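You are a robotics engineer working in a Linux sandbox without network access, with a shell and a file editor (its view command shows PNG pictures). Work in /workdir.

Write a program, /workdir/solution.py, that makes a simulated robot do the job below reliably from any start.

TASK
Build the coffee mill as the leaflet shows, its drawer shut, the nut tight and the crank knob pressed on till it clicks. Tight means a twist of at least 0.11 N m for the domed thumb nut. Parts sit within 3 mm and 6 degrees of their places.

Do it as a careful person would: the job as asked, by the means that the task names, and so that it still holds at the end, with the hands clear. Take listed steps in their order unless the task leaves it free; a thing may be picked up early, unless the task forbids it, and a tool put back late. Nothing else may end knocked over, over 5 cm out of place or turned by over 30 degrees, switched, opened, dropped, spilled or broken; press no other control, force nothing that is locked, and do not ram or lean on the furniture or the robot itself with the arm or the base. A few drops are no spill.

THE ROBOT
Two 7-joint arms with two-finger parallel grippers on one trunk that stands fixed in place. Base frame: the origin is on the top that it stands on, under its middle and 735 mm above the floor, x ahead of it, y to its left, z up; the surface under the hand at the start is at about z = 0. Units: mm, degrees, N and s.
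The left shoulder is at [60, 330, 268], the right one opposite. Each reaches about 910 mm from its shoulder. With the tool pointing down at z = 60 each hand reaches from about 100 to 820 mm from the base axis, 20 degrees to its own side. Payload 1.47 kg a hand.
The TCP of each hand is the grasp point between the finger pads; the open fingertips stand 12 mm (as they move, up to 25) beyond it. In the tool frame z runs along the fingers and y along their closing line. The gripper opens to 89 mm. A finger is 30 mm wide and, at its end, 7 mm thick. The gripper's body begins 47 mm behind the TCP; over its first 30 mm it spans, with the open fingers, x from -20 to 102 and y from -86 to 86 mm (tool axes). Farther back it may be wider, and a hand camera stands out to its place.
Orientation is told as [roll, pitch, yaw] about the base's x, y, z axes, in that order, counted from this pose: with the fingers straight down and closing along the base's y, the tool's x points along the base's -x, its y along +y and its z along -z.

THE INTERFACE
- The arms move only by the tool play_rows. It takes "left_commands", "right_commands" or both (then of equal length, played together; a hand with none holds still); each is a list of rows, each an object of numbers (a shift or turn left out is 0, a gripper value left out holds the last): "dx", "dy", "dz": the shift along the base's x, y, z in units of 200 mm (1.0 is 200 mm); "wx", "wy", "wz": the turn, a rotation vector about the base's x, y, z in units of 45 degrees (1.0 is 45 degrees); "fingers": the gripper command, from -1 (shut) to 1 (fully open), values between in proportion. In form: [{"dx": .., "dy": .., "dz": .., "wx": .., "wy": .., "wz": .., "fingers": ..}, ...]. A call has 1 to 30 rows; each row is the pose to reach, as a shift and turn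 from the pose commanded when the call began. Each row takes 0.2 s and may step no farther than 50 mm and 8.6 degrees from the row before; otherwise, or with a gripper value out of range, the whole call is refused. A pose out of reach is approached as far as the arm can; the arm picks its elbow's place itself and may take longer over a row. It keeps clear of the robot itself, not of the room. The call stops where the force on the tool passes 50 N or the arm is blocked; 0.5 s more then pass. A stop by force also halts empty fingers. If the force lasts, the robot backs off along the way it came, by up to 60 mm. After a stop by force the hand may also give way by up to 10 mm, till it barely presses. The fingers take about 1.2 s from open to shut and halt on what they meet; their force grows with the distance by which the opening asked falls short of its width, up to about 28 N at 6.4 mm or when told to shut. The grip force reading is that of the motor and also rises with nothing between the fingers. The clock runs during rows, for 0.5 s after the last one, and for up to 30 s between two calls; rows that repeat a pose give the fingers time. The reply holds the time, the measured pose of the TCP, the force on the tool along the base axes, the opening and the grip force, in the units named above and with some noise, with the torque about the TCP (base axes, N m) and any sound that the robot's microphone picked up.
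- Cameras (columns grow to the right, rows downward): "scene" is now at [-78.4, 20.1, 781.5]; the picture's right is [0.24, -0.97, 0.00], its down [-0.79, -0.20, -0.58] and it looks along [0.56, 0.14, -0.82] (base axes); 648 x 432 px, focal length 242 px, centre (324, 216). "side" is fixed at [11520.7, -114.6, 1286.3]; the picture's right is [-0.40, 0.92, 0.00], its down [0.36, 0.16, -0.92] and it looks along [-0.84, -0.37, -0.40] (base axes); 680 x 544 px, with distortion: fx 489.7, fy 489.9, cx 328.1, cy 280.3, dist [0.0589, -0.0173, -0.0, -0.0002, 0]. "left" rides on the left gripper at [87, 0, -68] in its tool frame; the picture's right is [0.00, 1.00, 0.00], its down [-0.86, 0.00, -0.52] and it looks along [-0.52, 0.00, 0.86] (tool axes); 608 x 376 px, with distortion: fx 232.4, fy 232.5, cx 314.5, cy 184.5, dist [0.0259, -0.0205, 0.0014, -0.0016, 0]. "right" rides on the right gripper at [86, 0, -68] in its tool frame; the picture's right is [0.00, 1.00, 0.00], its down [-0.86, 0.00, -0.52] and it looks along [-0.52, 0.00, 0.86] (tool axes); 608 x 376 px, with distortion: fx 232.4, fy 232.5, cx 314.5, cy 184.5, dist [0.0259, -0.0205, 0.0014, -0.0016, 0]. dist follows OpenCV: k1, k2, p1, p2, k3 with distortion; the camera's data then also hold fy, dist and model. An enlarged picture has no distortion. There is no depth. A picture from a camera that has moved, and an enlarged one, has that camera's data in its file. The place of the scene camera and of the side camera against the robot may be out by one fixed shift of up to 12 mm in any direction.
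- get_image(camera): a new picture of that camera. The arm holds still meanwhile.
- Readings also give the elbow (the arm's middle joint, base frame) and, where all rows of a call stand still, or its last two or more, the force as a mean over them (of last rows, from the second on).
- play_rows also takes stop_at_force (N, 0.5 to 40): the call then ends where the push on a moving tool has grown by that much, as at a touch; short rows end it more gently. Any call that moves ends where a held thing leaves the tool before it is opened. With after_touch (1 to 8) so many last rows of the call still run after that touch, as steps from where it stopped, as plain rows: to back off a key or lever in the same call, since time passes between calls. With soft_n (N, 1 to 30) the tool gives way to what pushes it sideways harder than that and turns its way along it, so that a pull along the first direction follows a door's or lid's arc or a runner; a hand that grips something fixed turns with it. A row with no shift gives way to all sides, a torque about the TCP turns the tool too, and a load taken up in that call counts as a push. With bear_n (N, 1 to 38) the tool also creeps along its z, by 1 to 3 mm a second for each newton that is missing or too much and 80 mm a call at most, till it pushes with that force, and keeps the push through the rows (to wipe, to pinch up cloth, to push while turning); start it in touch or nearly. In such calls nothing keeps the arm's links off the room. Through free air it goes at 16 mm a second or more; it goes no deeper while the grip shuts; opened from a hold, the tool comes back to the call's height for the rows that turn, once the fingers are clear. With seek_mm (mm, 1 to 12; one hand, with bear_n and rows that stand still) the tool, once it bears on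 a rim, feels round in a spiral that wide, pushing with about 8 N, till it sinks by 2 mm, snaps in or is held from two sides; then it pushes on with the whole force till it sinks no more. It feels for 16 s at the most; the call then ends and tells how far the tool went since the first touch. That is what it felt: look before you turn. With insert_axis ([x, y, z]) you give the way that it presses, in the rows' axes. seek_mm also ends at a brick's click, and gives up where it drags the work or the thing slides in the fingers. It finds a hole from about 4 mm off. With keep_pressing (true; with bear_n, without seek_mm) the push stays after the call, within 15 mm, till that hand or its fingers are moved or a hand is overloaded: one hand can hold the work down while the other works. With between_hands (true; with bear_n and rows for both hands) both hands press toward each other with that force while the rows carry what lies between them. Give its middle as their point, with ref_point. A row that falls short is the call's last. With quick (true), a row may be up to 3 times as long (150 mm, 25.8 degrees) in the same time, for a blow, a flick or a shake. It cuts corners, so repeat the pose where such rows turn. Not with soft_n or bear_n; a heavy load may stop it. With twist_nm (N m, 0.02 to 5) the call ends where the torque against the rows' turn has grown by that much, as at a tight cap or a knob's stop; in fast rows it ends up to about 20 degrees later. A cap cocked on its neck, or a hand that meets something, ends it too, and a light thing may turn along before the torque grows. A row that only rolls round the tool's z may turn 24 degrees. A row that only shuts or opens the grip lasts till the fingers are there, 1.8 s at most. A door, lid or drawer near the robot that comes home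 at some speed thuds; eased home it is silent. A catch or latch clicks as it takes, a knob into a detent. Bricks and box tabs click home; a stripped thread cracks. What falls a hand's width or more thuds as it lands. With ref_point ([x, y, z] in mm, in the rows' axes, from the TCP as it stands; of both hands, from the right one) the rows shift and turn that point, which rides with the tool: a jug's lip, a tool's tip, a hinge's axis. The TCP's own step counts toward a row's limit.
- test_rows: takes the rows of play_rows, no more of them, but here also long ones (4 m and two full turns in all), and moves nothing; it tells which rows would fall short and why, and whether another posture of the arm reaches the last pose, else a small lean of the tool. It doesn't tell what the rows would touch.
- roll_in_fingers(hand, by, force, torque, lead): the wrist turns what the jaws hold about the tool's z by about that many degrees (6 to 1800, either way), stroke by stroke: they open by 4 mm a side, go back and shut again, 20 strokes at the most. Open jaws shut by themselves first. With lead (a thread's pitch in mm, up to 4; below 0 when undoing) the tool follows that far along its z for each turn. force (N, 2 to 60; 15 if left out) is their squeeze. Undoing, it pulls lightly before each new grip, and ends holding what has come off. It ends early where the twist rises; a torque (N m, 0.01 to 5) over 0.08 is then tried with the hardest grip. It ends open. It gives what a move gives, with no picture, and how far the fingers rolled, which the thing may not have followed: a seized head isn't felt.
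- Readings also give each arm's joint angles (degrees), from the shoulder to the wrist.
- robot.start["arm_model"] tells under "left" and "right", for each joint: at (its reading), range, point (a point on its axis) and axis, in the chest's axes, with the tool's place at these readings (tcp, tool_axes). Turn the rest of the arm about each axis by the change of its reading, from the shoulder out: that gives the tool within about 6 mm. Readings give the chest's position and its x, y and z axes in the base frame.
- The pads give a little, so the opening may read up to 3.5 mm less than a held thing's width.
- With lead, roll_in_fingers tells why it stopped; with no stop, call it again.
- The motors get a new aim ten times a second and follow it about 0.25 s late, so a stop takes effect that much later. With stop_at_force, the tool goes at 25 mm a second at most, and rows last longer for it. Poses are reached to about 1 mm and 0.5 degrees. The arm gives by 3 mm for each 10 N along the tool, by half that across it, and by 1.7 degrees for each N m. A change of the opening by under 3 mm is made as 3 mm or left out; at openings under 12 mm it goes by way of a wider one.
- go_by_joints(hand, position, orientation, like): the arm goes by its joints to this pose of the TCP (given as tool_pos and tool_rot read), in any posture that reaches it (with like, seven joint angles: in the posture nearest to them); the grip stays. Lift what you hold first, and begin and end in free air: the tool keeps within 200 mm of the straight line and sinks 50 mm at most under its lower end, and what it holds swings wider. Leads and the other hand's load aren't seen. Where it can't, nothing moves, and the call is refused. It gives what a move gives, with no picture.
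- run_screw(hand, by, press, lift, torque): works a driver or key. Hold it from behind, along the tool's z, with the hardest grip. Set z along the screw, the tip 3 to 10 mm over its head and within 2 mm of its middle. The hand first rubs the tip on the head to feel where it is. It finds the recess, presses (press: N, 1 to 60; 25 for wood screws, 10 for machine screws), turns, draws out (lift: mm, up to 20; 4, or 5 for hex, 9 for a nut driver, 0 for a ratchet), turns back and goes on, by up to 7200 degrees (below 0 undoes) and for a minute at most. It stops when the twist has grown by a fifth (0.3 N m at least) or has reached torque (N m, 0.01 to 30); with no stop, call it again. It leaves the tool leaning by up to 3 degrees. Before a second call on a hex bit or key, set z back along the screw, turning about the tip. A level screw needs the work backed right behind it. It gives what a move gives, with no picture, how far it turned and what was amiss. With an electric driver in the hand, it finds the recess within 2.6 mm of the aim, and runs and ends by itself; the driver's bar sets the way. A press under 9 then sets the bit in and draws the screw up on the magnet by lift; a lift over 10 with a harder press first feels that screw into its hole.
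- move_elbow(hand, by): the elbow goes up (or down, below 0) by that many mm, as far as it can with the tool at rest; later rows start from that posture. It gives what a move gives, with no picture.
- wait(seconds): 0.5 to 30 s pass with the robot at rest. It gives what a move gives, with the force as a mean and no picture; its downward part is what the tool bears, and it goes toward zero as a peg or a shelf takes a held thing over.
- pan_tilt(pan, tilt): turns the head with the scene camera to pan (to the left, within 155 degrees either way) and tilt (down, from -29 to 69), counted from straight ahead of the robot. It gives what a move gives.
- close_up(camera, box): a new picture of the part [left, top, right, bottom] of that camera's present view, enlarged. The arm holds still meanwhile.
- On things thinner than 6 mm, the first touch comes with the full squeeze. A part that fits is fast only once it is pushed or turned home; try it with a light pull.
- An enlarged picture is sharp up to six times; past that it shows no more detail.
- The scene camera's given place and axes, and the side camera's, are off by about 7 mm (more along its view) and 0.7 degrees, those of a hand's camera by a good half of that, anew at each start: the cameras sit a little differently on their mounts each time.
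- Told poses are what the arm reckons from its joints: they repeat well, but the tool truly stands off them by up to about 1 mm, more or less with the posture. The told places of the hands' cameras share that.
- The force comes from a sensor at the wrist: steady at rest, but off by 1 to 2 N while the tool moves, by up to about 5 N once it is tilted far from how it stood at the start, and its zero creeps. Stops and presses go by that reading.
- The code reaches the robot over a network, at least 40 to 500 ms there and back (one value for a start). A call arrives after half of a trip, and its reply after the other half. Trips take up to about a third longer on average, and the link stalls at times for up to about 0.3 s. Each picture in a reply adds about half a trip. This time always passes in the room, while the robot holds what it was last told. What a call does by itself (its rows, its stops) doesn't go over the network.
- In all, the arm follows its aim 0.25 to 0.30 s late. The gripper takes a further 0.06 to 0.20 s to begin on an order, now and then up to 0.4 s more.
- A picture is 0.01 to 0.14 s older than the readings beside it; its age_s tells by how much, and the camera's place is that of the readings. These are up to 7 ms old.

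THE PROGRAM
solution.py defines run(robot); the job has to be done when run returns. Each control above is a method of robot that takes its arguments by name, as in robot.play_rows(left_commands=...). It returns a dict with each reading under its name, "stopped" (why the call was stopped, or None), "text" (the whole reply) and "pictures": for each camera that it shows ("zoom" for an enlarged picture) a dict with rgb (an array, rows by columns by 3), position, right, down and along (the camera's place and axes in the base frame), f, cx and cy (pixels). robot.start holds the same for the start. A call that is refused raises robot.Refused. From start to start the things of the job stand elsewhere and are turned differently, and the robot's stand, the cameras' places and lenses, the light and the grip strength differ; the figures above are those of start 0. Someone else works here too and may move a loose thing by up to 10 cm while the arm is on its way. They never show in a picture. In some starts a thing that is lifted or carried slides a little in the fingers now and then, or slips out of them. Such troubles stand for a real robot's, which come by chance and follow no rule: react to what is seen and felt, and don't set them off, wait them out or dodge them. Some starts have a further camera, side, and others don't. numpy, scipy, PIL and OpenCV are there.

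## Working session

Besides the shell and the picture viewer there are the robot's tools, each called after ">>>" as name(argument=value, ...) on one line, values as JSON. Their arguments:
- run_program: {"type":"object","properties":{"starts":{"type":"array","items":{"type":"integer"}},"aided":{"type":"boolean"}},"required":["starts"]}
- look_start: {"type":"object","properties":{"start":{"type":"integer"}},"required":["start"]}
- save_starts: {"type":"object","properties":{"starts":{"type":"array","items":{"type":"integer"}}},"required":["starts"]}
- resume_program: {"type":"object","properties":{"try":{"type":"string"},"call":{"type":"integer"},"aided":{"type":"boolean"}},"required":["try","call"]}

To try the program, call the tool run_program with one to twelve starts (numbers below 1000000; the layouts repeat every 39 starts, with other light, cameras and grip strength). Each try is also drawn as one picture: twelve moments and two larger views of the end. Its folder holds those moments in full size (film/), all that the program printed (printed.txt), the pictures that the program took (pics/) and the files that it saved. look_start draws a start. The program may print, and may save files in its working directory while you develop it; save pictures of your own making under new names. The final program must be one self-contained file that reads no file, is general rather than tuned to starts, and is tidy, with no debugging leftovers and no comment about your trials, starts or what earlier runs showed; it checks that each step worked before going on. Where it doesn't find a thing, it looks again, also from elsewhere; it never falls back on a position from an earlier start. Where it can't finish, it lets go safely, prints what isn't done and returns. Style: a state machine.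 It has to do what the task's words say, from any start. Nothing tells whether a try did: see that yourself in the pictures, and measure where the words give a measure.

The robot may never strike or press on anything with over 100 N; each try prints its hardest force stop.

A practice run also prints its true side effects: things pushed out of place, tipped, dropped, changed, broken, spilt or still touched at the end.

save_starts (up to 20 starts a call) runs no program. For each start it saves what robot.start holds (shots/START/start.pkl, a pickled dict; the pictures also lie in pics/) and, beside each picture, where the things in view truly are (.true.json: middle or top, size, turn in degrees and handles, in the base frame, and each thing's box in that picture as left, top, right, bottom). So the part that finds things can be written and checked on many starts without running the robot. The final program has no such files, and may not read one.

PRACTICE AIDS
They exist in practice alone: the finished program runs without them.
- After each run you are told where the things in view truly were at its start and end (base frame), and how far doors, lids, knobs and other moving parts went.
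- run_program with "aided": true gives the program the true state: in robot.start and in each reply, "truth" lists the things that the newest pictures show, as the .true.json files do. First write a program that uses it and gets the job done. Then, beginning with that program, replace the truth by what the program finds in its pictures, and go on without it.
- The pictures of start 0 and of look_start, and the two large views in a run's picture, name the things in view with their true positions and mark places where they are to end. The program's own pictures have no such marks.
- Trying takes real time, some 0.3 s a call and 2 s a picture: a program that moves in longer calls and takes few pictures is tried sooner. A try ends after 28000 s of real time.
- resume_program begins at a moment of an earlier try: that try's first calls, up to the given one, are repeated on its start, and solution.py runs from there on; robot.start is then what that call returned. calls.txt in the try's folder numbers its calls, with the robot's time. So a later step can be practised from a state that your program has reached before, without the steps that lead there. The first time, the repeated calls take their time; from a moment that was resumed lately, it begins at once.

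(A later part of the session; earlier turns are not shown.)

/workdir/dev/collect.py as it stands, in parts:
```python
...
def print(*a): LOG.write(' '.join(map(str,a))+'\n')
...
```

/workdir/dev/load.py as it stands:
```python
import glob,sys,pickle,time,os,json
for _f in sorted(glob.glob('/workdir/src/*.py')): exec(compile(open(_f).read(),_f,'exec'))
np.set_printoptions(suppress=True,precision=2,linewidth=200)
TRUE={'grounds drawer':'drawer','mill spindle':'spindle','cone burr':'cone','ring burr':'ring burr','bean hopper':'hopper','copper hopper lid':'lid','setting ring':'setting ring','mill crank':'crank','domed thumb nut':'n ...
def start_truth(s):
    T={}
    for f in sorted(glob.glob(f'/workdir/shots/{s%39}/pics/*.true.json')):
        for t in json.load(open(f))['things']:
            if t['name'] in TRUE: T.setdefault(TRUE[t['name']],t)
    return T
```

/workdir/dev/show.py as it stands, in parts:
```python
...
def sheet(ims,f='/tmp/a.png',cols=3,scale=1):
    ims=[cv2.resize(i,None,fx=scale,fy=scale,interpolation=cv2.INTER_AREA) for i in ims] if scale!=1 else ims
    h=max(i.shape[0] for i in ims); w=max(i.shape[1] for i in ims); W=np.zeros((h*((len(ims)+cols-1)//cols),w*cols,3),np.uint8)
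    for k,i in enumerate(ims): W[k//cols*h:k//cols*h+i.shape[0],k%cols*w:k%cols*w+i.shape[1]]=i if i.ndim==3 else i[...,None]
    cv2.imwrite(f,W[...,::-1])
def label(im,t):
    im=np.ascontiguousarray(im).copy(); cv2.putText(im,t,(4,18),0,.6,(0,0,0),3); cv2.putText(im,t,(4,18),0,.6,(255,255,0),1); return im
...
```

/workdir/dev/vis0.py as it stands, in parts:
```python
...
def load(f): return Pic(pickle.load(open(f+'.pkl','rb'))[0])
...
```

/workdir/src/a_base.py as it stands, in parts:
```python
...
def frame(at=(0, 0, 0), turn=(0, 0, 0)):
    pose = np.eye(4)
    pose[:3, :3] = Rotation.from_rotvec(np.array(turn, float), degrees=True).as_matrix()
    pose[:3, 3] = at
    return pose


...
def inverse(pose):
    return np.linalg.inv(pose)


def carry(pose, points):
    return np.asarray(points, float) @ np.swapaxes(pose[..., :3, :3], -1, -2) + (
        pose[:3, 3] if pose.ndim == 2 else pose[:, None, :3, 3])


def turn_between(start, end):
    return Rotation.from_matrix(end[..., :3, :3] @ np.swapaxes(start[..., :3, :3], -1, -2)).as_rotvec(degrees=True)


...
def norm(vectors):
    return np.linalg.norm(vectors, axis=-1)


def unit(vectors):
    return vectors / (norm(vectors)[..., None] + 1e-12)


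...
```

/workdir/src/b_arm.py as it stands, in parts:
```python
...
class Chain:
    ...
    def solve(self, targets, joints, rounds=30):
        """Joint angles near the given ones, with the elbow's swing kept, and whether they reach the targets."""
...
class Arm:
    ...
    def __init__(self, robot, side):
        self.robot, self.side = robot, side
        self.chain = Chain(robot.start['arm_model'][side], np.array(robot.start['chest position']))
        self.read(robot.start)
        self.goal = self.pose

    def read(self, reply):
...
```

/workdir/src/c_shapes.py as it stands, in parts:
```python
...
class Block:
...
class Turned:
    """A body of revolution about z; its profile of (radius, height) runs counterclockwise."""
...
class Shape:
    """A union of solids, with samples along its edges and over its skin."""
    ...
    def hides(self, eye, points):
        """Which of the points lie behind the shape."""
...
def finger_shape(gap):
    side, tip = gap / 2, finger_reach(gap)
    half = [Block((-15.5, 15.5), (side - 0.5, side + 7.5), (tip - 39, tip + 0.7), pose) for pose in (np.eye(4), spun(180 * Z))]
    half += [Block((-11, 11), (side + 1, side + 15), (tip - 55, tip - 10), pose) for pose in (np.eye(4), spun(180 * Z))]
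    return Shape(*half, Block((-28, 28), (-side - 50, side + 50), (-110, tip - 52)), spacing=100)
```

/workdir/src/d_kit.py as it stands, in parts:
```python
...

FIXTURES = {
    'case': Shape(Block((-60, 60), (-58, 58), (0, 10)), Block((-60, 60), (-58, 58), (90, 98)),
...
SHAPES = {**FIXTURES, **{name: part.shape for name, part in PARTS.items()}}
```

```bash
cd /workdir; for d in $(ls -d runs/*/ | tail -12); do grep scene $d/log.txt; done; head -45 runs/027_start3/log.txt
```

```text
scene 15 07:46:41
scene 13 07:46:32
scene 12 07:46:06
scene 13 07:45:42
scene 13 07:45:47
scene 14 07:46:12
scene 13 07:45:45
scene 13 07:46:45
scene 13 07:46:38
scene 12 07:46:15
scene 15 07:46:06
scene 13 07:45:39
   play_rows 1.0 time: 0.8
le [319.7  26.1 400.3] [  40.   -13.8    7.9  102.8    1.9   90.8 -132.2]
   go_by_joints 3.3 time: 4.2
le [360.2 440.2 418.5] [-18.7 -27.6  -0.9 111.6  -0.5  95.9   0.4]
   play_rows 1.1 time: 5.2
le [ 363.9 -331.7  400.3] [  59.6  -43.8  -34.5  115.9  -23.6  101.4 -151.7]
   go_by_joints 4.8 time: 9.0
le [ 360.1 -439.8  418.4] [-19.  -27.6  -0.7 111.6  -0.4  95.9   0.4]
scene 13 07:45:45
   go_by_joints 2.7 time: 12.9
l [ 545.3 -233.   230.1] [ -5.5   4.7   4.6 114.8  33.   65.1  73.6]
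[ -5.5   4.7   4.6 114.8  33.   65.1  73.6] [ 545.   -233.65  230.15]
cal0 17 07:45:49
leaflet 17 07:45:49
   go_by_joints 5.2 time: 18.4
l [ 493.  -151.9  241.8] [  24.8  -12.6    0.4  134.1  -12.7   41.1 -146.3]
[  24.8  -12.6    0.4  134.1  -12.7   41.1 -146.3] [ 492.57 -152.    241.88]
cal1 24 07:45:56
   go_by_joints 4.5 time: 22.9
l [ 595.5 -165.5  241.4] [12.8 34.7  0.3 65.2  9.  97.7 27.8]
[12.8 34.7  0.3 65.2  9.  97.7 27.8] [ 595.64 -165.57  241.88]
cal2 30 07:46:02
   go_by_joints 3.1 time: 25.8
l [ 534.6 -192.2  244.9] [  7.2   0.7   5.4 114.7  10.2  60.5 -67.2]
[  7.2   0.7   5.4 114.7  10.2  60.5 -67.2] [ 534.38 -191.64  244.93]
cal3 34 07:46:06
   go_by_joints 2.9 time: 28.5
l [ 222.5 -256.8  314.9] [ 19.1 -83.6   0.1 157.7   3.8  86.2 -10.7]
[ 19.1 -83.6   0.1 157.7   3.8  86.2 -10.7] [ 222.6  -256.92  314.97]
survey0 38 07:46:10
zoom drawer 39 07:46:11
zoom spindle 40 07:46:12
zoom cone 41 07:46:13
zoom ring burr 42 07:46:14
   go_by_joints 2.6 time: 31.5
l [ 506.2 -285.6  314.4] [ -1.1 -14.   -1.3 121.3  19.3  64.4 -69.6]
[ -1.1 -14.   -1.3 121.3  19.3  64.4 -69.6] [ 506.08 -285.4   314.97]
survey1 47 07:46:19
zoom setting ring 48 07:46:20
zoom crank 49 07:46:21
zoom knob 49 07:46:21
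   go_by_joints 2.4 time: 34.2
l [ 724.5 -237.5  314.6] [ 6.  23.4  1.4 78.5  2.4 58.3 -8.6]
[ 6.  23.4  1.4 78.5  2.4 58.3 -8.6] [ 724.82 -238.14  314.97]
survey2 53 07:46:25
```

```bash
cd /workdir; cat > src/f_vision.py <<'E'


# ---------------------------------------------------------------- pictures

def sample(image, pixels):
    """The image's values at pixels of the shape (rows, columns, 2)."""
    return cv2.remap(image, pixels.astype(np.float32), None, cv2.INTER_LINEAR, borderMode=cv2.BORDER_REPLICATE)


def blurred(image, sigma):
    return cv2.GaussianBlur(image, (0, 0), sigma)


class Picture:
    """An undistorted picture. `mount` corrects the camera's told pose; `screens` are shapes that may hide things."""

    def __init__(self, data, mount=np.eye(4), screens=()):
        axes = Rotation.from_matrix(np.c_[data['right'], data['down'], data['along']])
        self.told, self.mount = frame(data['position'], axes.as_rotvec(degrees=True)), mount
        self.rgb, self.screens = data['rgb'].astype(np.float32), list(screens)
        self.focal, self.centre = data['f'], np.array([data['cx'], data['cy']]) - 0.5
        self.shades = blurred(np.sqrt(self.rgb + 4), 0.8)

    @property
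    def pose(self):
        return self.told @ self.mount

    def project(self, points):
        local = carry(inverse(self.pose), points)
        return self.focal * local[..., :2] / np.maximum(local[..., 2:], 1) + self.centre

    def contains(self, pixels, margin=4):
        return ((pixels > margin) & (pixels < np.array(self.rgb.shape[1::-1]) - margin)).all(-1)

    def scale(self, point):
        """Pixels to the millimetre at this point."""
        return self.focal / norm(point - self.pose[:3, 3])

    def shows(self, points, but=None):
        shown = self.contains(self.project(points))
        for shape, pose in self.screens:
            local, eye = carry(inverse(pose), points), carry(inverse(pose), self.pose[:3, 3])
            near = shown & (norm(np.cross(unit(local - eye), shape.middle - eye)) < shape.radius)
            if shape is not but and near.any():
                shown[near] = ~shape.hides(eye, local[near])
        return shown

    def outline(self, shape, pose):
        """Points of the outline that are in view, with their normals and the lengths that they stand for, in pixels."""
        points, runs = shape.outline(carry(inverse(pose), self.pose[:3, 3]))
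        points, runs = carry(pose, points), runs @ pose[:3, :3].T
        shown = self.shows(points, shape)
        points, runs = points[shown], runs[shown]
        runs = self.project(points + runs / 2) - self.project(points - runs / 2)
        return points, unit(runs) @ [[0, -1], [1, 0]], norm(runs)

    def contrast(self, points, normals, lengths, reach):
        """The strength of the edge across each normal, at whole pixels from -reach to reach."""
        steps, tangents = np.arange(-reach - 1, reach + 2), normals @ [[0, 1], [-1, 0]]
        lines = self.project(points)[:, None] + normals[:, None] * steps[:, None]
        along = (tangents * np.maximum(lengths, 4)[:, None])[:, None]
        shades = np.mean([sample(self.shades, lines + share * along) for share in (-0.5, -0.25, 0, 0.25, 0.5)], 0)
        return norm(shades[:, 2:] - shades[:, :-2])

    def edge_errors(self, shape, pose, reach):
        """How far the picture's edges lie off the outline, in pixels: the points, the errors, their weights and
        how they change with a shift of each point."""
        points, normals, lengths = self.outline(shape, pose)
        if not len(points):
            return points, lengths, lengths, points
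        reach = int(reach * self.scale(pose[:3, 3])) + 3
        strength = self.contrast(points, normals, lengths, reach)
        before, middle, after = strength[:, :-2], strength[:, 1:-1], strength[:, 2:]
        steps = np.arange(1 - reach, reach)
        peaks = np.where((middle > before) & (middle >= after), middle, 0)
        best = np.arange(len(points)), (np.minimum(peaks, 3) * np.exp(-(steps / reach) ** 2)).argmax(1)
        errors = steps[best[1]] + np.clip((before - after)[best] / (2 * (before - 2 * middle + after)[best] - 1e-9), -1, 1)
        weights = np.clip((peaks[best] - 0.25) / 1.2, 0, 1) * np.minimum(lengths / 8, 1)
        local = carry(inverse(self.pose), points)
        slopes = np.c_[normals, -(normals * local[:, :2]).sum(1) / local[:, 2]] * self.focal / local[:, 2:]
        return points, errors, weights, slopes @ self.pose[:3, :3].T


def pose_rates(pose, points, slopes):
    """How edge errors change with a shift and a turn (degrees) of the pose along and about its own axes."""
    return np.hstack([slopes @ pose[:3, :3], np.radians(np.cross(points - pose[:3, 3], slopes)) @ pose[:3, :3]])


def robust_step(rates, errors, weights, spread, offset, width):
    """The change of the parameters that explains most errors, held to a prior that lies `offset` behind."""
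    step, stiffness = np.zeros(len(spread)), 1 / np.square(spread)
    for _ in range(6):
        trust = weights / (1 + ((errors - rates @ step) / width) ** 2)
        step = np.linalg.solve(rates.T @ (rates * trust[:, None]) + np.diag(stiffness), rates.T @ (trust * errors) - stiffness * offset)
    return step


def fit(shape, pose, pictures, spread, about=None, reaches=(3, 2, 1.2, 0.7, 0.4)):
    """Moves the shape onto the pictures' edges. `spread` is how far it may be off, along and about the axes of `about`."""
    about = frame(carry(pose, shape.middle)) if about is None else about
    within, moved = inverse(about) @ pose, np.zeros(6)
    for reach in reaches:
        points, errors, weights, slopes = map(np.concatenate, zip(*(
            picture.edge_errors(shape, about @ within, reach) for picture in pictures)))
        width = 0.6 + 0.25 * reach * pictures[0].scale(about[:3, 3])
        step = robust_step(pose_rates(about, points, slopes), errors, weights, spread, moved, width)
        about, moved = about @ frame(step[:3], step[3:]), moved + step
    return about @ within


def calibrate(shape, pose, pictures):
    """The pose of an upright shape and the correction of the camera's mount, from pictures taken all round it."""
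    mount, moved = np.eye(4), np.zeros(12)
    spread = (20, 20, 0.3, 0.02, 0.02, 5) + (3, 3, 3, 0.5, 0.5, 0.5)
    for reach in (7, 6, 5, 4, 3, 2, 1.2, 0.7, 0.4, 0.4):
        found = []
        for picture in pictures:
            picture.mount = mount
            points, errors, weights, slopes = picture.edge_errors(shape, pose, reach)
            found.append((np.hstack([pose_rates(pose, points, slopes), -pose_rates(picture.pose, points, slopes)]), errors, weights))
        step = robust_step(*map(np.concatenate, zip(*found)), spread, moved, 0.6 + 0.5 * reach)
        pose, mount, moved = pose @ frame(step[:3], step[3:6]), mount @ frame(step[6:9], step[9:]), moved + step
    return pose, mount
E
cat > dev/vt.py <<'E'
exec(open('/workdir/dev/load.py').read())
sys.path.insert(0,'/workdir/dev'); from show import sheet,label
STARTS=sorted(int(os.path.basename(f)[:-4]) for f in glob.glob('/workdir/data/[0-9]*.pkl'))
def data(s): return {d['tag']:d for d in pickle.load(open(f'/workdir/data/{s}.pkl','rb'))}
def draw(p,items,text='',rot=True,col=(0,255,255)):
    im=(255*(p.rgb/255.)**0.7).astype(np.uint8)
    for sh,pose in items:
        for u in p.project(p.outline(sh,pose)[0]): cv2.circle(im,tuple(np.round(u*16).astype(int).tolist()),14,col,-1,cv2.LINE_AA,4)
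    return label(im[::-1,::-1] if rot else im,text)
def true_pose(name,t):
    return frame(t['centre'],t['yaw']*Z)@frame(-SHAPES[name].middle)
def six(P): return np.r_[P[:3,3],turn_between(np.eye(4),P)]
def pic(d,mount=np.eye(4),screens=()): return Picture(d['P'],mount,[(finger_shape(d['gap']),d['pose']),*screens])
E
cat > dev/t1.py <<'E'
exec(open('/workdir/dev/vt.py').read())
CAL={}; ims=[]
for s in STARTS:
    D=data(s); T=start_truth(s); c0=true_pose('case',T['case']); t=time.time()
    ps=[pic(D['cal%d'%i]) for i in range(4)]
    c,m=calibrate(SHAPES['case'],c0,ps); CAL[s]=(c,m)
    for p in ps: p.mount=m
    res=[np.median(np.abs(e[w>.3])) for _,e,w,_ in (p.edge_errors(SHAPES['case'],c,.5) for p in ps)]
    each=[np.round((fit(SHAPES['case'],c,[p],(3,3,3,.01,.01,1))-c)[:3,3],1) for p in ps]
    print(s,six(inverse(c0)@c)[[0,1,2,5]],six(m),np.array(res),*each,round(time.time()-t,1))
    if s in(1,27,10): ims+=[draw(p,[(SHAPES['case'],c)],str(s)) for p in ps]
pickle.dump(CAL,open('/workdir/data/cal.pkl','wb')); sheet(ims,cols=4,scale=.8)
E
python3 dev/t1.py
```

```text
1 [-0.45 -0.59  0.46  0.64] [ 3.29  2.5   1.54  0.68  0.53 -0.66] [0.29 0.38 0.38 0.2 ] [ 0.   0.  -0.2] [-0.2 -0.1 -0.1] [-0.  -0.1  0.2] [-0.  -0.1  0.3] 0.3
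2 [ 2.35 -0.99  0.31 -0.92] [-1.69  1.6   2.14 -0.56 -0.62  0.48] [0.63 0.45 0.47 0.43] [-0.2 -0.2 -0.2] [0.1 0.  0.3] [-0.2  0.1 -0.3] [-0.   0.1  0.6] 0.3
3 [-0.94 -0.4   0.51 -0.32] [ 0.99 -2.67 -3.06  0.23 -0.3   0.03] [0.2  0.29 0.22 0.22] [-0.1  0.2 -0.1] [ 0.1 -0.  -0.2] [ 0.1 -0.1  0. ] [-0.1  0.   0.2] 0.3
6 [ 1.01 -1.79  1.34 -0.42] [ 2.35 -1.01  9.14  0.05  0.18  0.24] [0.2  0.33 0.47 0.23] [-0.  -0.1  0.2] [-0.1 -0.1  0.3] [-0.2  0.  -0.4] [ 0.   0.1 -0. ] 0.3
8 [-1.04 -0.06 -0.24  0.35] [-0.67 -0.57 -2.45  0.62  0.44 -0.14] [0.29 0.43 0.16 0.2 ] [-0.  -0.1 -0.1] [-0.1 -0.  -0.3] [ 0.  0. -0.] [-0.  -0.   0.3] 0.3
10 [-0.49 -1.22  0.51 -0.14] [ 3.14  1.06 -2.51  0.41 -0.19  0.28] [0.29 0.38 0.26 0.17] [-0.  -0.1  0. ] [ 0.2 -0.  -0.2] [ 0.1 -0.   0.1] [-0.   0.1  0.1] 0.3
12 [-0.92 -0.48  0.79  0.24] [ 1.03 -1.02 -1.11  0.23  0.51 -0.7 ] [0.31 0.52 0.27 0.21] [-0.2  0.3 -0.3] [-0.2 -0.2  0.2] [-0.1  0.2 -0.2] [0.1 0.  0.3] 0.5
19 [-0.62 -1.05  0.43 -0.21] [ 0.12  0.35 -6.28  0.7  -0.08  0.68] [0.57 0.58 0.43 0.35] [-0.2 -0.4 -0.4] [ 0.4 -0.1 -0. ] [0.  0.2 0.1] [ 0.1 -0.1  0.5] 0.3
21 [-0.4   0.    1.39  0.98] [-0.47  2.38 -4.15  0.66  1.02 -0.78] [0.47 0.49 0.46 0.5 ] [-0.1 -0.4 -0.5] [ 0.   0.1 -0.1] [-0.1  0.   0.4] [-0.2 -0.3  0.6] 0.3
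23 [ 1.42 -0.44  0.03  0.01] [-1.86 -3.22  2.06  0.34  0.11  0.08] [0.35 0.68 0.31 0.2 ] [ 0.2 -0.   0.2] [-0.3 -0.  -0. ] [-0.1  0.  -0.3] [-0.  -0.1  0. ] 0.3
24 [ 1.15 -1.45  0.45  0.71] [-2.74  1.15  4.48 -0.1   0.61  0.1 ] [0.48 0.37 0.54 0.39] [ 0.1  0.4 -0.6] [-0.1  0.   0.2] [-0.3  0.2 -0.2] [0.1 0.1 0.7] 0.3
25 [-0.18 -1.39 -0.73 -0.29] [-0.38  0.29 -4.99  0.47 -0.22  0.47] [0.34 0.64 0.35 0.37] [-0.1 -0.3 -0.4] [ 0.2 -0.1  0.1] [ 0.1 -0.  -0.1] [0.1 0.  0.8] 0.3
27 [-0.53  0.65  0.86  0.36] [-1.45  6.05  9.2   0.45 -0.08 -0.31] [0.17 0.29 0.33 0.23] [-0.  0.  0.] [-0.1 -0.1  0. ] [-0.1  0.  -0.2] [0.1 0.  0.1] 0.3
30 [ 0.26 -0.02 -1.52  1.25] [ 1.6   9.99 -1.5   3.44  0.51 -1.01] [0.95 1.05 0.66 0.58] [-0.1  0.1  0.4] [-0.6  0.1  0.5] [0.7 0.3 1.8] [ 0.1 -0.2 -0.2] 0.3
36 [ 1.47 -1.61  0.48 -0.4 ] [-3.94 -0.17  5.79 -0.08 -0.69  0.25] [0.27 0.3  0.35 0.29] [-0.   0.1 -0.2] [-0.   0.   0.2] [ 0.  -0.1  0.1] [-0.1  0.1  0.1] 0.3
37 [0.78 0.65 1.11 0.3 ] [-2.58  1.68 -5.73  0.58  0.03 -0.52] [0.37 0.7  0.29 0.19] [ 0.  -0.2  0.4] [ 0.2 -0.1 -0.5] [-0.  -0.1 -0.1] [ 0.1  0.  -0. ] 0.3
```

View /tmp/a.png

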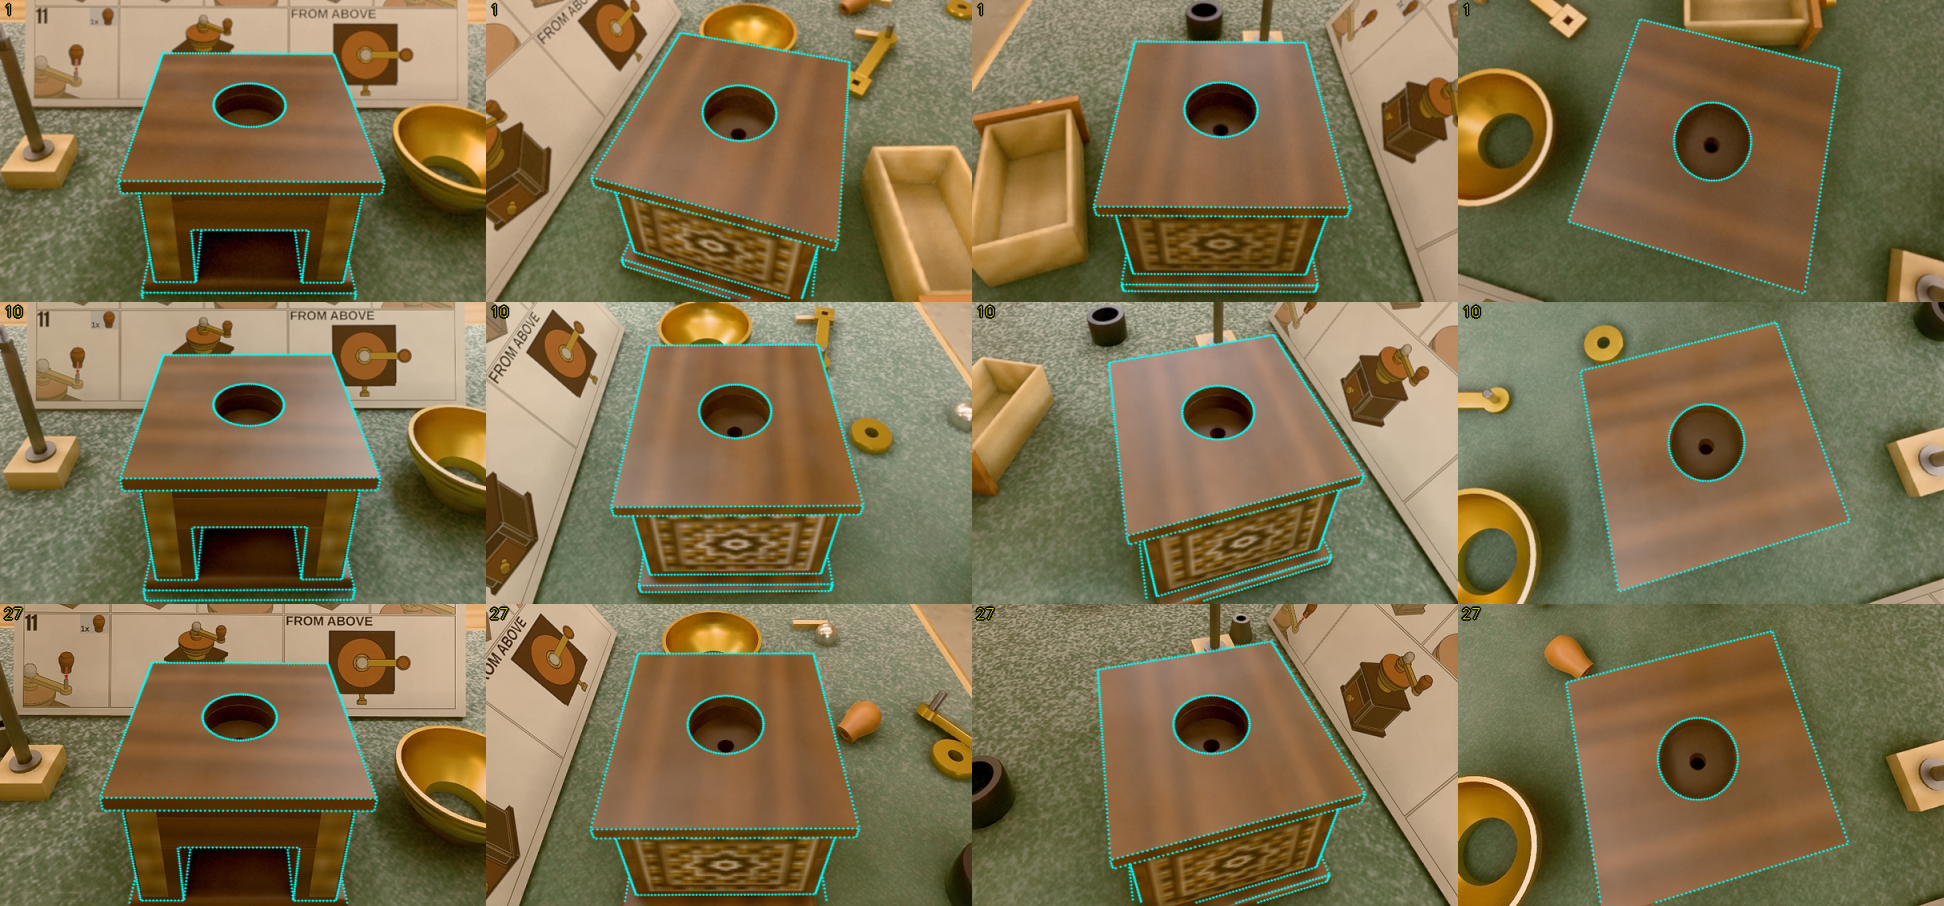

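```bash
cd /workdir; cat > dev/t2.py <<'E'
exec(open('/workdir/dev/vt.py').read())
CAL=pickle.load(open('/workdir/data/cal.pkl','rb'))
for s in (1,2,21,24,27,30):
    D=data(s); T=start_truth(s); c0=true_pose('case',T['case']); c,m=CAL[s]
    for k in ['cal0','cal1','cal2','cal3','survey1']:
        p=pic(D[k],m); cv=fit(SHAPES['case'],c,[p],(20,20,20,5,5,5),reaches=(5,4,3,2,2,1,1,.5,.5))
        mv=inverse(p.told)@c0@inverse(cv)@p.pose
        _,e,w,_=p.edge_errors(SHAPES['case'],cv,.5)
        print(s,k,six(mv),'res %.2f'%np.median(np.abs(e[w>.3])),'age',D[k]['P'].get('age_s'),'moved',six(inverse(D[k]['pose']@CAMERA_IN_TOOL)@p.told))
E
python3 dev/t2.py
```

```text
1 cal0 [ 4.85  1.67  2.18  0.43 -0.01 -0.33] res 0.23 age 0.049 moved [-0.77  0.31  1.01 -0.13 -0.06 -0.01]
1 cal1 [ 6.44  3.11  2.06  0.83 -0.19 -0.35] res 0.36 age 0.022 moved [ 0.52  0.47  0.84 -0.08  0.    0.05]
1 cal2 [1.07 5.91 2.76 1.92 0.84 0.17] res 0.23 age 0.043 moved [-0.72 -0.49  0.23 -0.04 -0.09 -0.04]
1 cal3 [ 3.09  1.14  1.9   0.47  0.57 -0.07] res 0.15 age 0.035 moved [ 0.67 -0.66  0.31 -0.03 -0.03  0.14]
1 survey1 [ 6.86  2.02  2.43  0.56 -0.47 -0.45] res 0.33 age 0.027 moved [-0.01  0.97  1.15 -0.07 -0.12 -0.02]
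2 cal0 [-2.36  1.6   3.2  -0.7   0.16  0.  ] res 0.21 age 0.036 moved [-0.52  0.53 -0.01 -0.01 -0.06 -0.01]
2 cal1 [-1.61  3.    0.81  0.11 -0.03 -0.04] res 0.49 age 0.04 moved [-0.34  1.26  0.58 -0.04 -0.08  0.03]
2 cal2 [-7.68  7.1   3.76  0.47  0.83  0.24] res 0.37 age 0.031 moved [-0.26 -0.07 -0.78  0.02 -0.14  0.1 ]
2 cal3 [-5.26  3.99  3.67 -0.42  0.1  -0.16] res 0.18 age 0.043 moved [-0.61 -0.81 -0.2  -0.17  0.02  0.05]
2 survey1 [ 0.65 20.9   0.57  2.63 -0.44 -0.24] res 0.87 age 0.029 moved [-0.86  0.11 -0.36 -0.08  0.02  0.04]
21 cal0 [ 2.07 -0.13 -4.1   0.26  0.27 -0.27] res 0.21 age 0.082 moved [ 0.34  0.43  1.69 -0.07  0.16  0.02]
21 cal1 [ 1.34  1.4  -2.81  0.6   0.45  0.01] res 0.35 age 0.076 moved [ 0.93 -0.44  0.17 -0.05  0.12  0.07]
21 cal2 [-1.84  5.34 -2.54  1.93  1.22  0.26] res 0.30 age 0.092 moved [-0.88  0.18  1.03 -0.16 -0.04 -0.11]
21 cal3 [-0.82  1.73 -2.23  0.58  0.99 -0.08] res 0.13 age 0.079 moved [-0.26 -1.19  0.1   0.01 -0.12 -0.07]
21 survey1 [-0.   -1.05 -3.63 -0.08  0.51 -0.06] res 0.15 age 0.079 moved [-0.3  -1.12  0.14  0.04 -0.02 -0.02]
24 cal0 [-0.05  1.42  5.28 -0.19  0.16  0.56] res 0.17 age 0.088 moved [-0.93  0.12 -0.15  0.05  0.02 -0.02]
24 cal1 [ 0.6   0.13  4.12 -0.08  0.07  0.5 ] res 0.33 age 0.115 moved [-0.42  0.99  0.86 -0.1  -0.02 -0.04]
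24 cal2 [-5.44  6.43  5.19  1.12  0.88  0.81] res 0.29 age 0.111 moved [-0.46 -0.21 -0.95 -0.08  0.07  0.1 ]
24 cal3 [-2.18  1.99  5.59  0.47 -0.01  0.44] res 0.20 age 0.105 moved [ 1.47  0.12 -0.54 -0.17 -0.01  0.09]
24 survey1 [-2.49  0.99  4.89 -0.04  0.09  0.45] res 0.12 age 0.095 moved [ 1.04 -0.51 -0.45 -0.11  0.    0.04]
27 cal0 [-1.56  5.04  9.02  0.47 -0.25 -0.02] res 0.13 age 0.029 moved [ 0.84  0.29  0.56 -0.16 -0.09 -0.03]
27 cal1 [-0.04  9.39 10.56  1.47 -0.57 -0.33] res 0.45 age 0.022 moved [ 0.8  -0.22 -0.68 -0.08 -0.06  0.12]
27 cal2 [-3.68  9.44  8.93  1.59  0.49  0.32] res 0.31 age 0.028 moved [-0.6   0.43  0.42 -0.02 -0.03 -0.08]
27 cal3 [-1.83  7.33 10.54  0.75  0.1   0.01] res 0.16 age 0.047 moved [-0.48 -0.59 -0.71  0.01 -0.03  0.09]
27 survey1 [-2.05  5.52  8.82  0.67 -0.13 -0.01] res 0.24 age 0.048 moved [ 0.63  0.81  0.02 -0.1  -0.06  0.05]
30 cal0 [ 0.93 10.69 -0.83  3.54  0.29  0.64] res 0.52 age 0.092 moved [ 0.11  1.26  1.12 -0.12 -0.04 -0.02]
30 cal1 [ 8.05 10.66 -1.83  3.33 -1.21 -0.1 ] res 0.52 age 0.1 moved [ 1.28  0.87 -0.28 -0.14 -0.    0.09]
30 cal2 [ 5.25 11.73  0.79  3.88 -0.34 -0.31] res 0.30 age 0.097 moved [-1.25  1.05  0.26 -0.02 -0.08 -0.02]
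30 cal3 [-0.14 -0.11 -4.83  0.89  0.54  0.43] res 0.16 age 0.098 moved [-0.54 -1.04 -0.96 -0.08 -0.04  0.02]
30 survey1 [-1.65 -2.13 -5.37  0.3   0.66  0.62] res 0.08 age 0.092 moved [-0.87 -0.65 -0.69  0.01  0.01  0.05]
```

```bash
cd /workdir; cat > dev/t3.py <<'E'
exec(open('/workdir/dev/vt.py').read())
CAL=pickle.load(open('/workdir/data/cal.pkl','rb')); ims=[]
for s,k in ((27,'cal2'),(3,'cal1'),(27,'cal0'),(3,'cal2')):
    D=data(s); im=D[k]['P']['rgb'][::-1,::-1]; im=(255*(im/255.)**0.6).astype(np.uint8)
    ims.append(cv2.resize(im[190:,110:500],None,fx=2.4,fy=2.4,interpolation=cv2.INTER_CUBIC))
sheet(ims,cols=2)
E
python3 dev/t3.py
```

```text
(no output)
```

View /tmp/a.png

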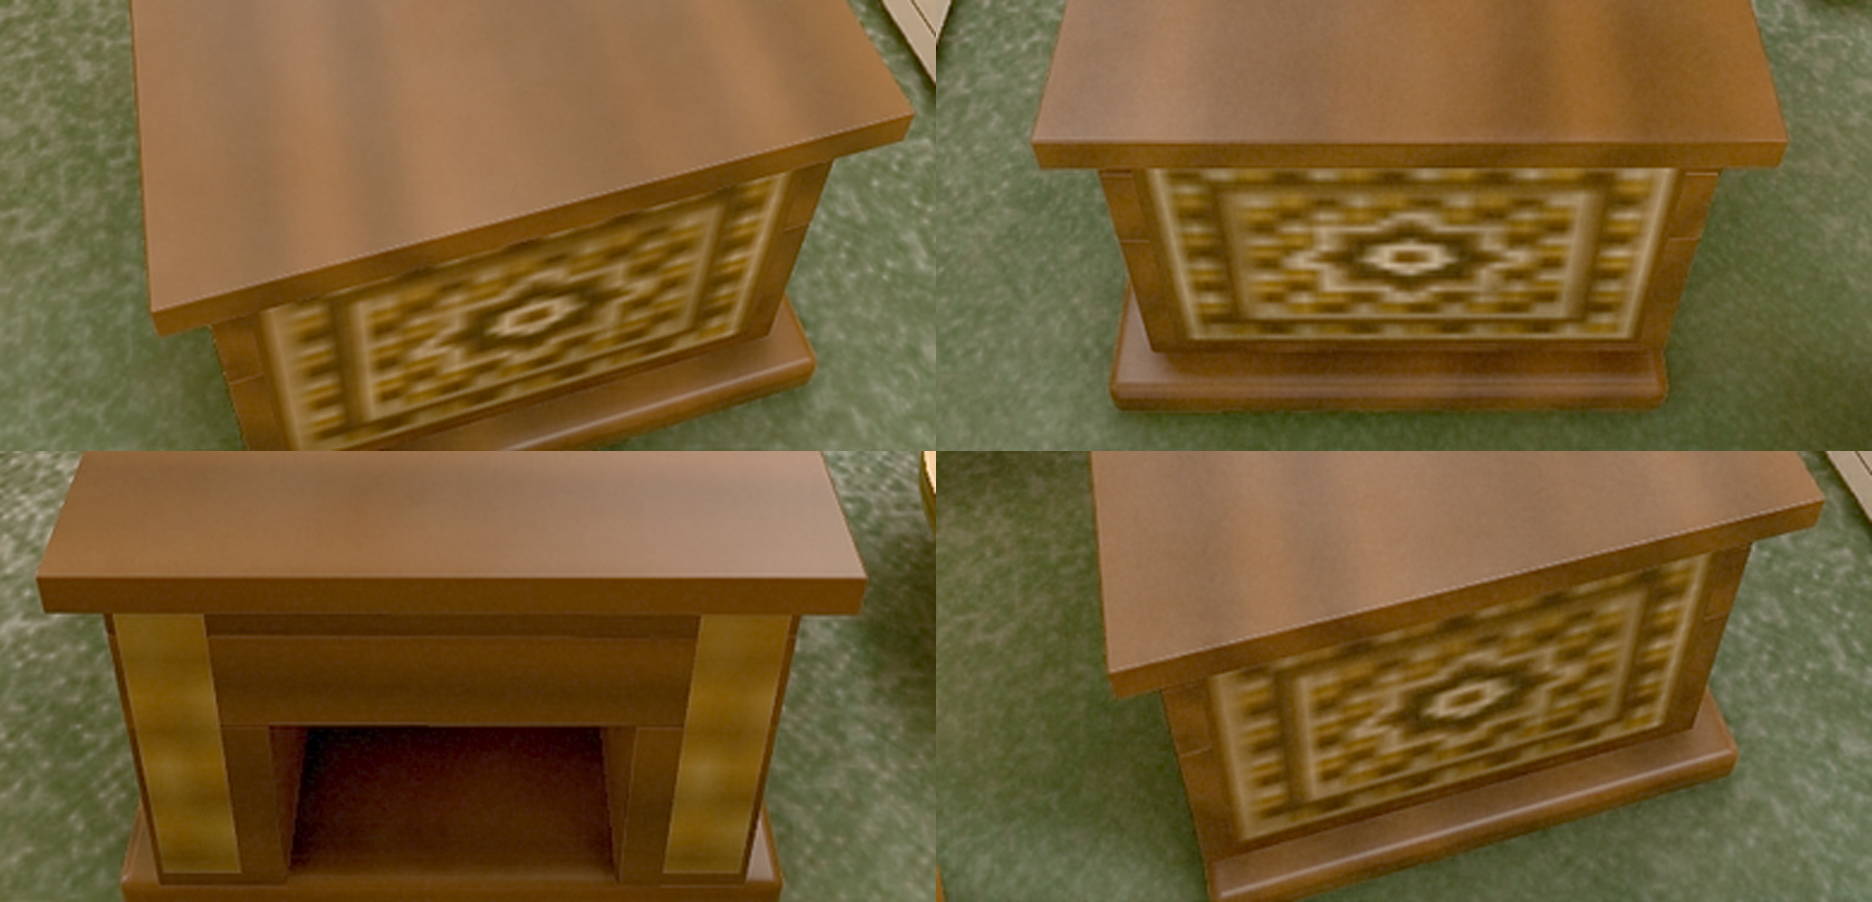

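```bash
cd /workdir; python3 - <<'E'
p='src/d_kit.py'; s=open(p).read()
a=s.index("FIXTURES = {"); b=s.index("    'stand'")
s=s[:a]+'''CASE_TOP = Shape(Block((-60, 60), (-58, 58), (90, 98)), Turned([(20.7, 98), (20.72, 98), (20.72, 98.02), (20.7, 98.02)]))
FIXTURES = {
    'case': Shape(*CASE_TOP.solids, Block((-61.5, 61.5), (-53, 59.5), (0, 10)), Block((-54, 54), (-52, 52), (56, 90)),
                  Block((-54, -30.25), (-52, 52), (10, 56)), Block((30.25, 54), (-52, 52), (10, 56)),
                  Block((-30.25, 30.25), (44, 52), (10, 56))),
'''+s[b:]
open(p,'w').write(s)
E
cat > dev/t1.py <<'E'
exec(open('/workdir/dev/vt.py').read())
CAL={}; ims=[]; R=[]
for s in STARTS:
    D=data(s); T=start_truth(s); c0=true_pose('case',T['case'])@frame([0,SHAPES['case'].middle[1],0]); t=time.time()
    ps=[pic(D[k]) for k in ['cal0','cal1','cal2','cal3','survey1']]
    c,m=calibrate(CASE_TOP,c0,ps); CAL[s]=(c,m)
    for p in ps: p.mount=m
    res=[np.median(np.abs(e[w>.3])) for _,e,w,_ in (p.edge_errors(CASE_TOP,c,.5) for p in ps)]
    each=[np.round((fit(CASE_TOP,c,[p],(3,3,3,.01,.01,1))-c)[:3,3],1) for p in ps]
    print(s,six(inverse(c0)@c)[[0,1,2,5]],six(m),np.array(res),*each); R.append(six(inverse(c0)@c))
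print(np.mean(R,0),np.std(R,0))
pickle.dump(CAL,open('/workdir/data/cal.pkl','wb'))
E
python3 dev/t1.py
```

```text
1 [-0.42 -0.48  0.18 -0.12] [ 6.11  1.88  1.91  0.58 -0.26 -0.26] [0.47 0.31 0.27 0.23 0.49] [-0.1 -0.2 -0.4] [-0.2  0.  -0.2] [-0.  -0.1  0.3] [-0.  -0.1  0.1] [ 0.2 -0.3  0.2]
2 [ 2.37 -0.89  0.2  -0.48] [-2.93  1.31  2.31 -0.61 -0.26  0.25] [0.72 0.39 0.47 0.33 0.34] [-0.3  0.  -0.4] [ 0.  -0.   0.3] [-0.4  0.  -0.5] [0.  0.1 0.5] [ 0.1  0.2 -0.2]
3 [-0.96 -0.35  0.41 -0.12] [-0.11 -3.31 -2.9   0.08 -0.02 -0.02] [0.14 0.22 0.24 0.18 0.13] [-0.2  0.4 -0.2] [ 0.1 -0.  -0.1] [ 0.1 -0.1 -0.1] [-0.1 -0.   0. ] [-0.   0.3 -0.4]
6 [ 1.01 -1.77  1.4  -0.08] [ 1.72 -1.06  9.1   0.03  0.38  0.  ] [0.29 0.3  0.34 0.23 0.21] [-0.1 -0.2  0.2] [-0.1 -0.1  0.2] [-0.2  0.  -0.4] [-0.   0.1 -0. ] [0.1 0.  0.1]
8 [-1.08 -0.02 -0.31  0.1 ] [ 0.7  -1.51 -2.35  0.39  0.08 -0.07] [0.2  0.29 0.23 0.25 0.11] [-0.1 -0.2 -0.2] [ 0.1  0.  -0.1] [ 0. -0.  0.] [-0.1  0.1  0.2] [ 0.  -0.4 -0.4]
10 [-0.57 -1.19  0.47  0.29] [ 2.09  0.35 -2.43  0.25  0.12 -0.02] [0.24 0.23 0.27 0.18 0.15] [-0.1  0.  -0.1] [ 0.1 -0.   0. ] [ 0.  -0.   0.1] [-0.  0. -0.] [0.1 0.1 0.1]
12 [-0.94 -0.44  0.64  0.43] [ 1.14 -1.76 -0.89  0.08  0.52 -0.89] [0.27 0.47 0.25 0.21 0.12] [-0.3  0.5 -0.4] [-0.3 -0.2  0.3] [-0.2  0.2 -0.3] [ 0.1 -0.   0.1] [ 0.   0.  -0.1]
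19 [-0.8  -0.89 -0.16 -0.08] [ 0.59 -0.65 -5.53  0.57 -0.17  0.47] [0.66 0.49 0.53 0.25 0.53] [-0.5 -0.8 -0.7] [ 0.3 -0.   0.1] [ 0.1  0.3 -0.2] [ 0.1 -0.   0.1] [-0.  -0.5 -0.2]
21 [-0.35  0.09  1.05  0.81] [ 0.79  0.08 -3.75  0.13  0.71 -0.86] [0.38 0.61 0.7  0.28 0.11] [-0.2 -0.5 -0.5] [0.1 0.2 0.1] [-0.2 -0.1  0.7] [-0.1 -0.1  0.1] [-0.1 -0.3 -0.3]
23 [ 1.29 -0.36 -0.01  0.25] [-2.45 -3.66  2.19  0.22  0.29 -0.13] [0.51 0.28 0.27 0.22 0.14] [0.3 0.  0.2] [-0.2 -0.1  0.1] [-0.  -0.  -0.2] [-0.  -0.2 -0.2] [-0.1  0.2 -0.4]
24 [ 1.13 -1.41  0.44  0.65] [-2.71  1.18  4.53 -0.08  0.61  0.1 ] [0.61 0.3  0.4  0.38 0.15] [ 0.   0.6 -0.8] [-0.1 -0.   0.2] [-0.3  0.2 -0.2] [0.1 0.  0.6] [-0.   0.2 -0.5]
25 [-0.27 -1.38 -0.92 -0.44] [-0.34 -0.86 -4.73  0.22 -0.25  0.6 ] [0.43 0.58 0.52 0.37 0.18] [-0.2 -0.6 -0.7] [ 0.4 -0.2  0.4] [ 0.2 -0.  -0.3] [0.  0.1 0.5] [0.1 0.1 0.5]
27 [-0.3   3.08  0.53 -1.1 ] [-4.81 -5.26  7.04 -1.85  0.3   1.1 ] [0.57 0.42 0.81 0.67 0.52] [ 0.8  2.1 -2.3] [ 0.4 -3.2 -0.6] [ 0.6 -1.2  1.4] [-0.1  0.1  0.1] [ 0.  -0.8  2.2]
30 [0.37 0.23 0.61 0.03] [ 1.53 -2.69 -5.7   0.3   0.2   0.38] [0.29 0.32 0.25 0.2  0.13] [-0.3  0.  -0.2] [-0.1 -0.   0.4] [-0.1  0.  -0.1] [-0.1  0.  -0.2] [ 0.1  0.1 -0. ]
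36 [ 1.48 -1.6   0.54  0.17] [-5.43 -0.56  5.84 -0.19 -0.24 -0.11] [0.31 0.34 0.3  0.3  0.22] [-0.1  0.2 -0.3] [-0.   0.1  0.2] [ 0.1 -0.1  0.1] [-0.1  0.  -0. ] [0.2 0.2 0.1]
37 [0.68 0.7  0.98 0.53] [-3.43  1.14 -5.6   0.47  0.26 -0.66] [0.32 0.47 0.3  0.2  0.11] [ 0.1 -0.2  0.4] [-0.  -0.2 -0.2] [-0.1 -0.1 -0.2] [ 0.1 -0.  -0.1] [-0.   0.   0.1]
[ 0.17 -0.42  0.38 -0.   -0.    0.05] [1.01 1.13 0.54 0.01 0.01 0.46]
```

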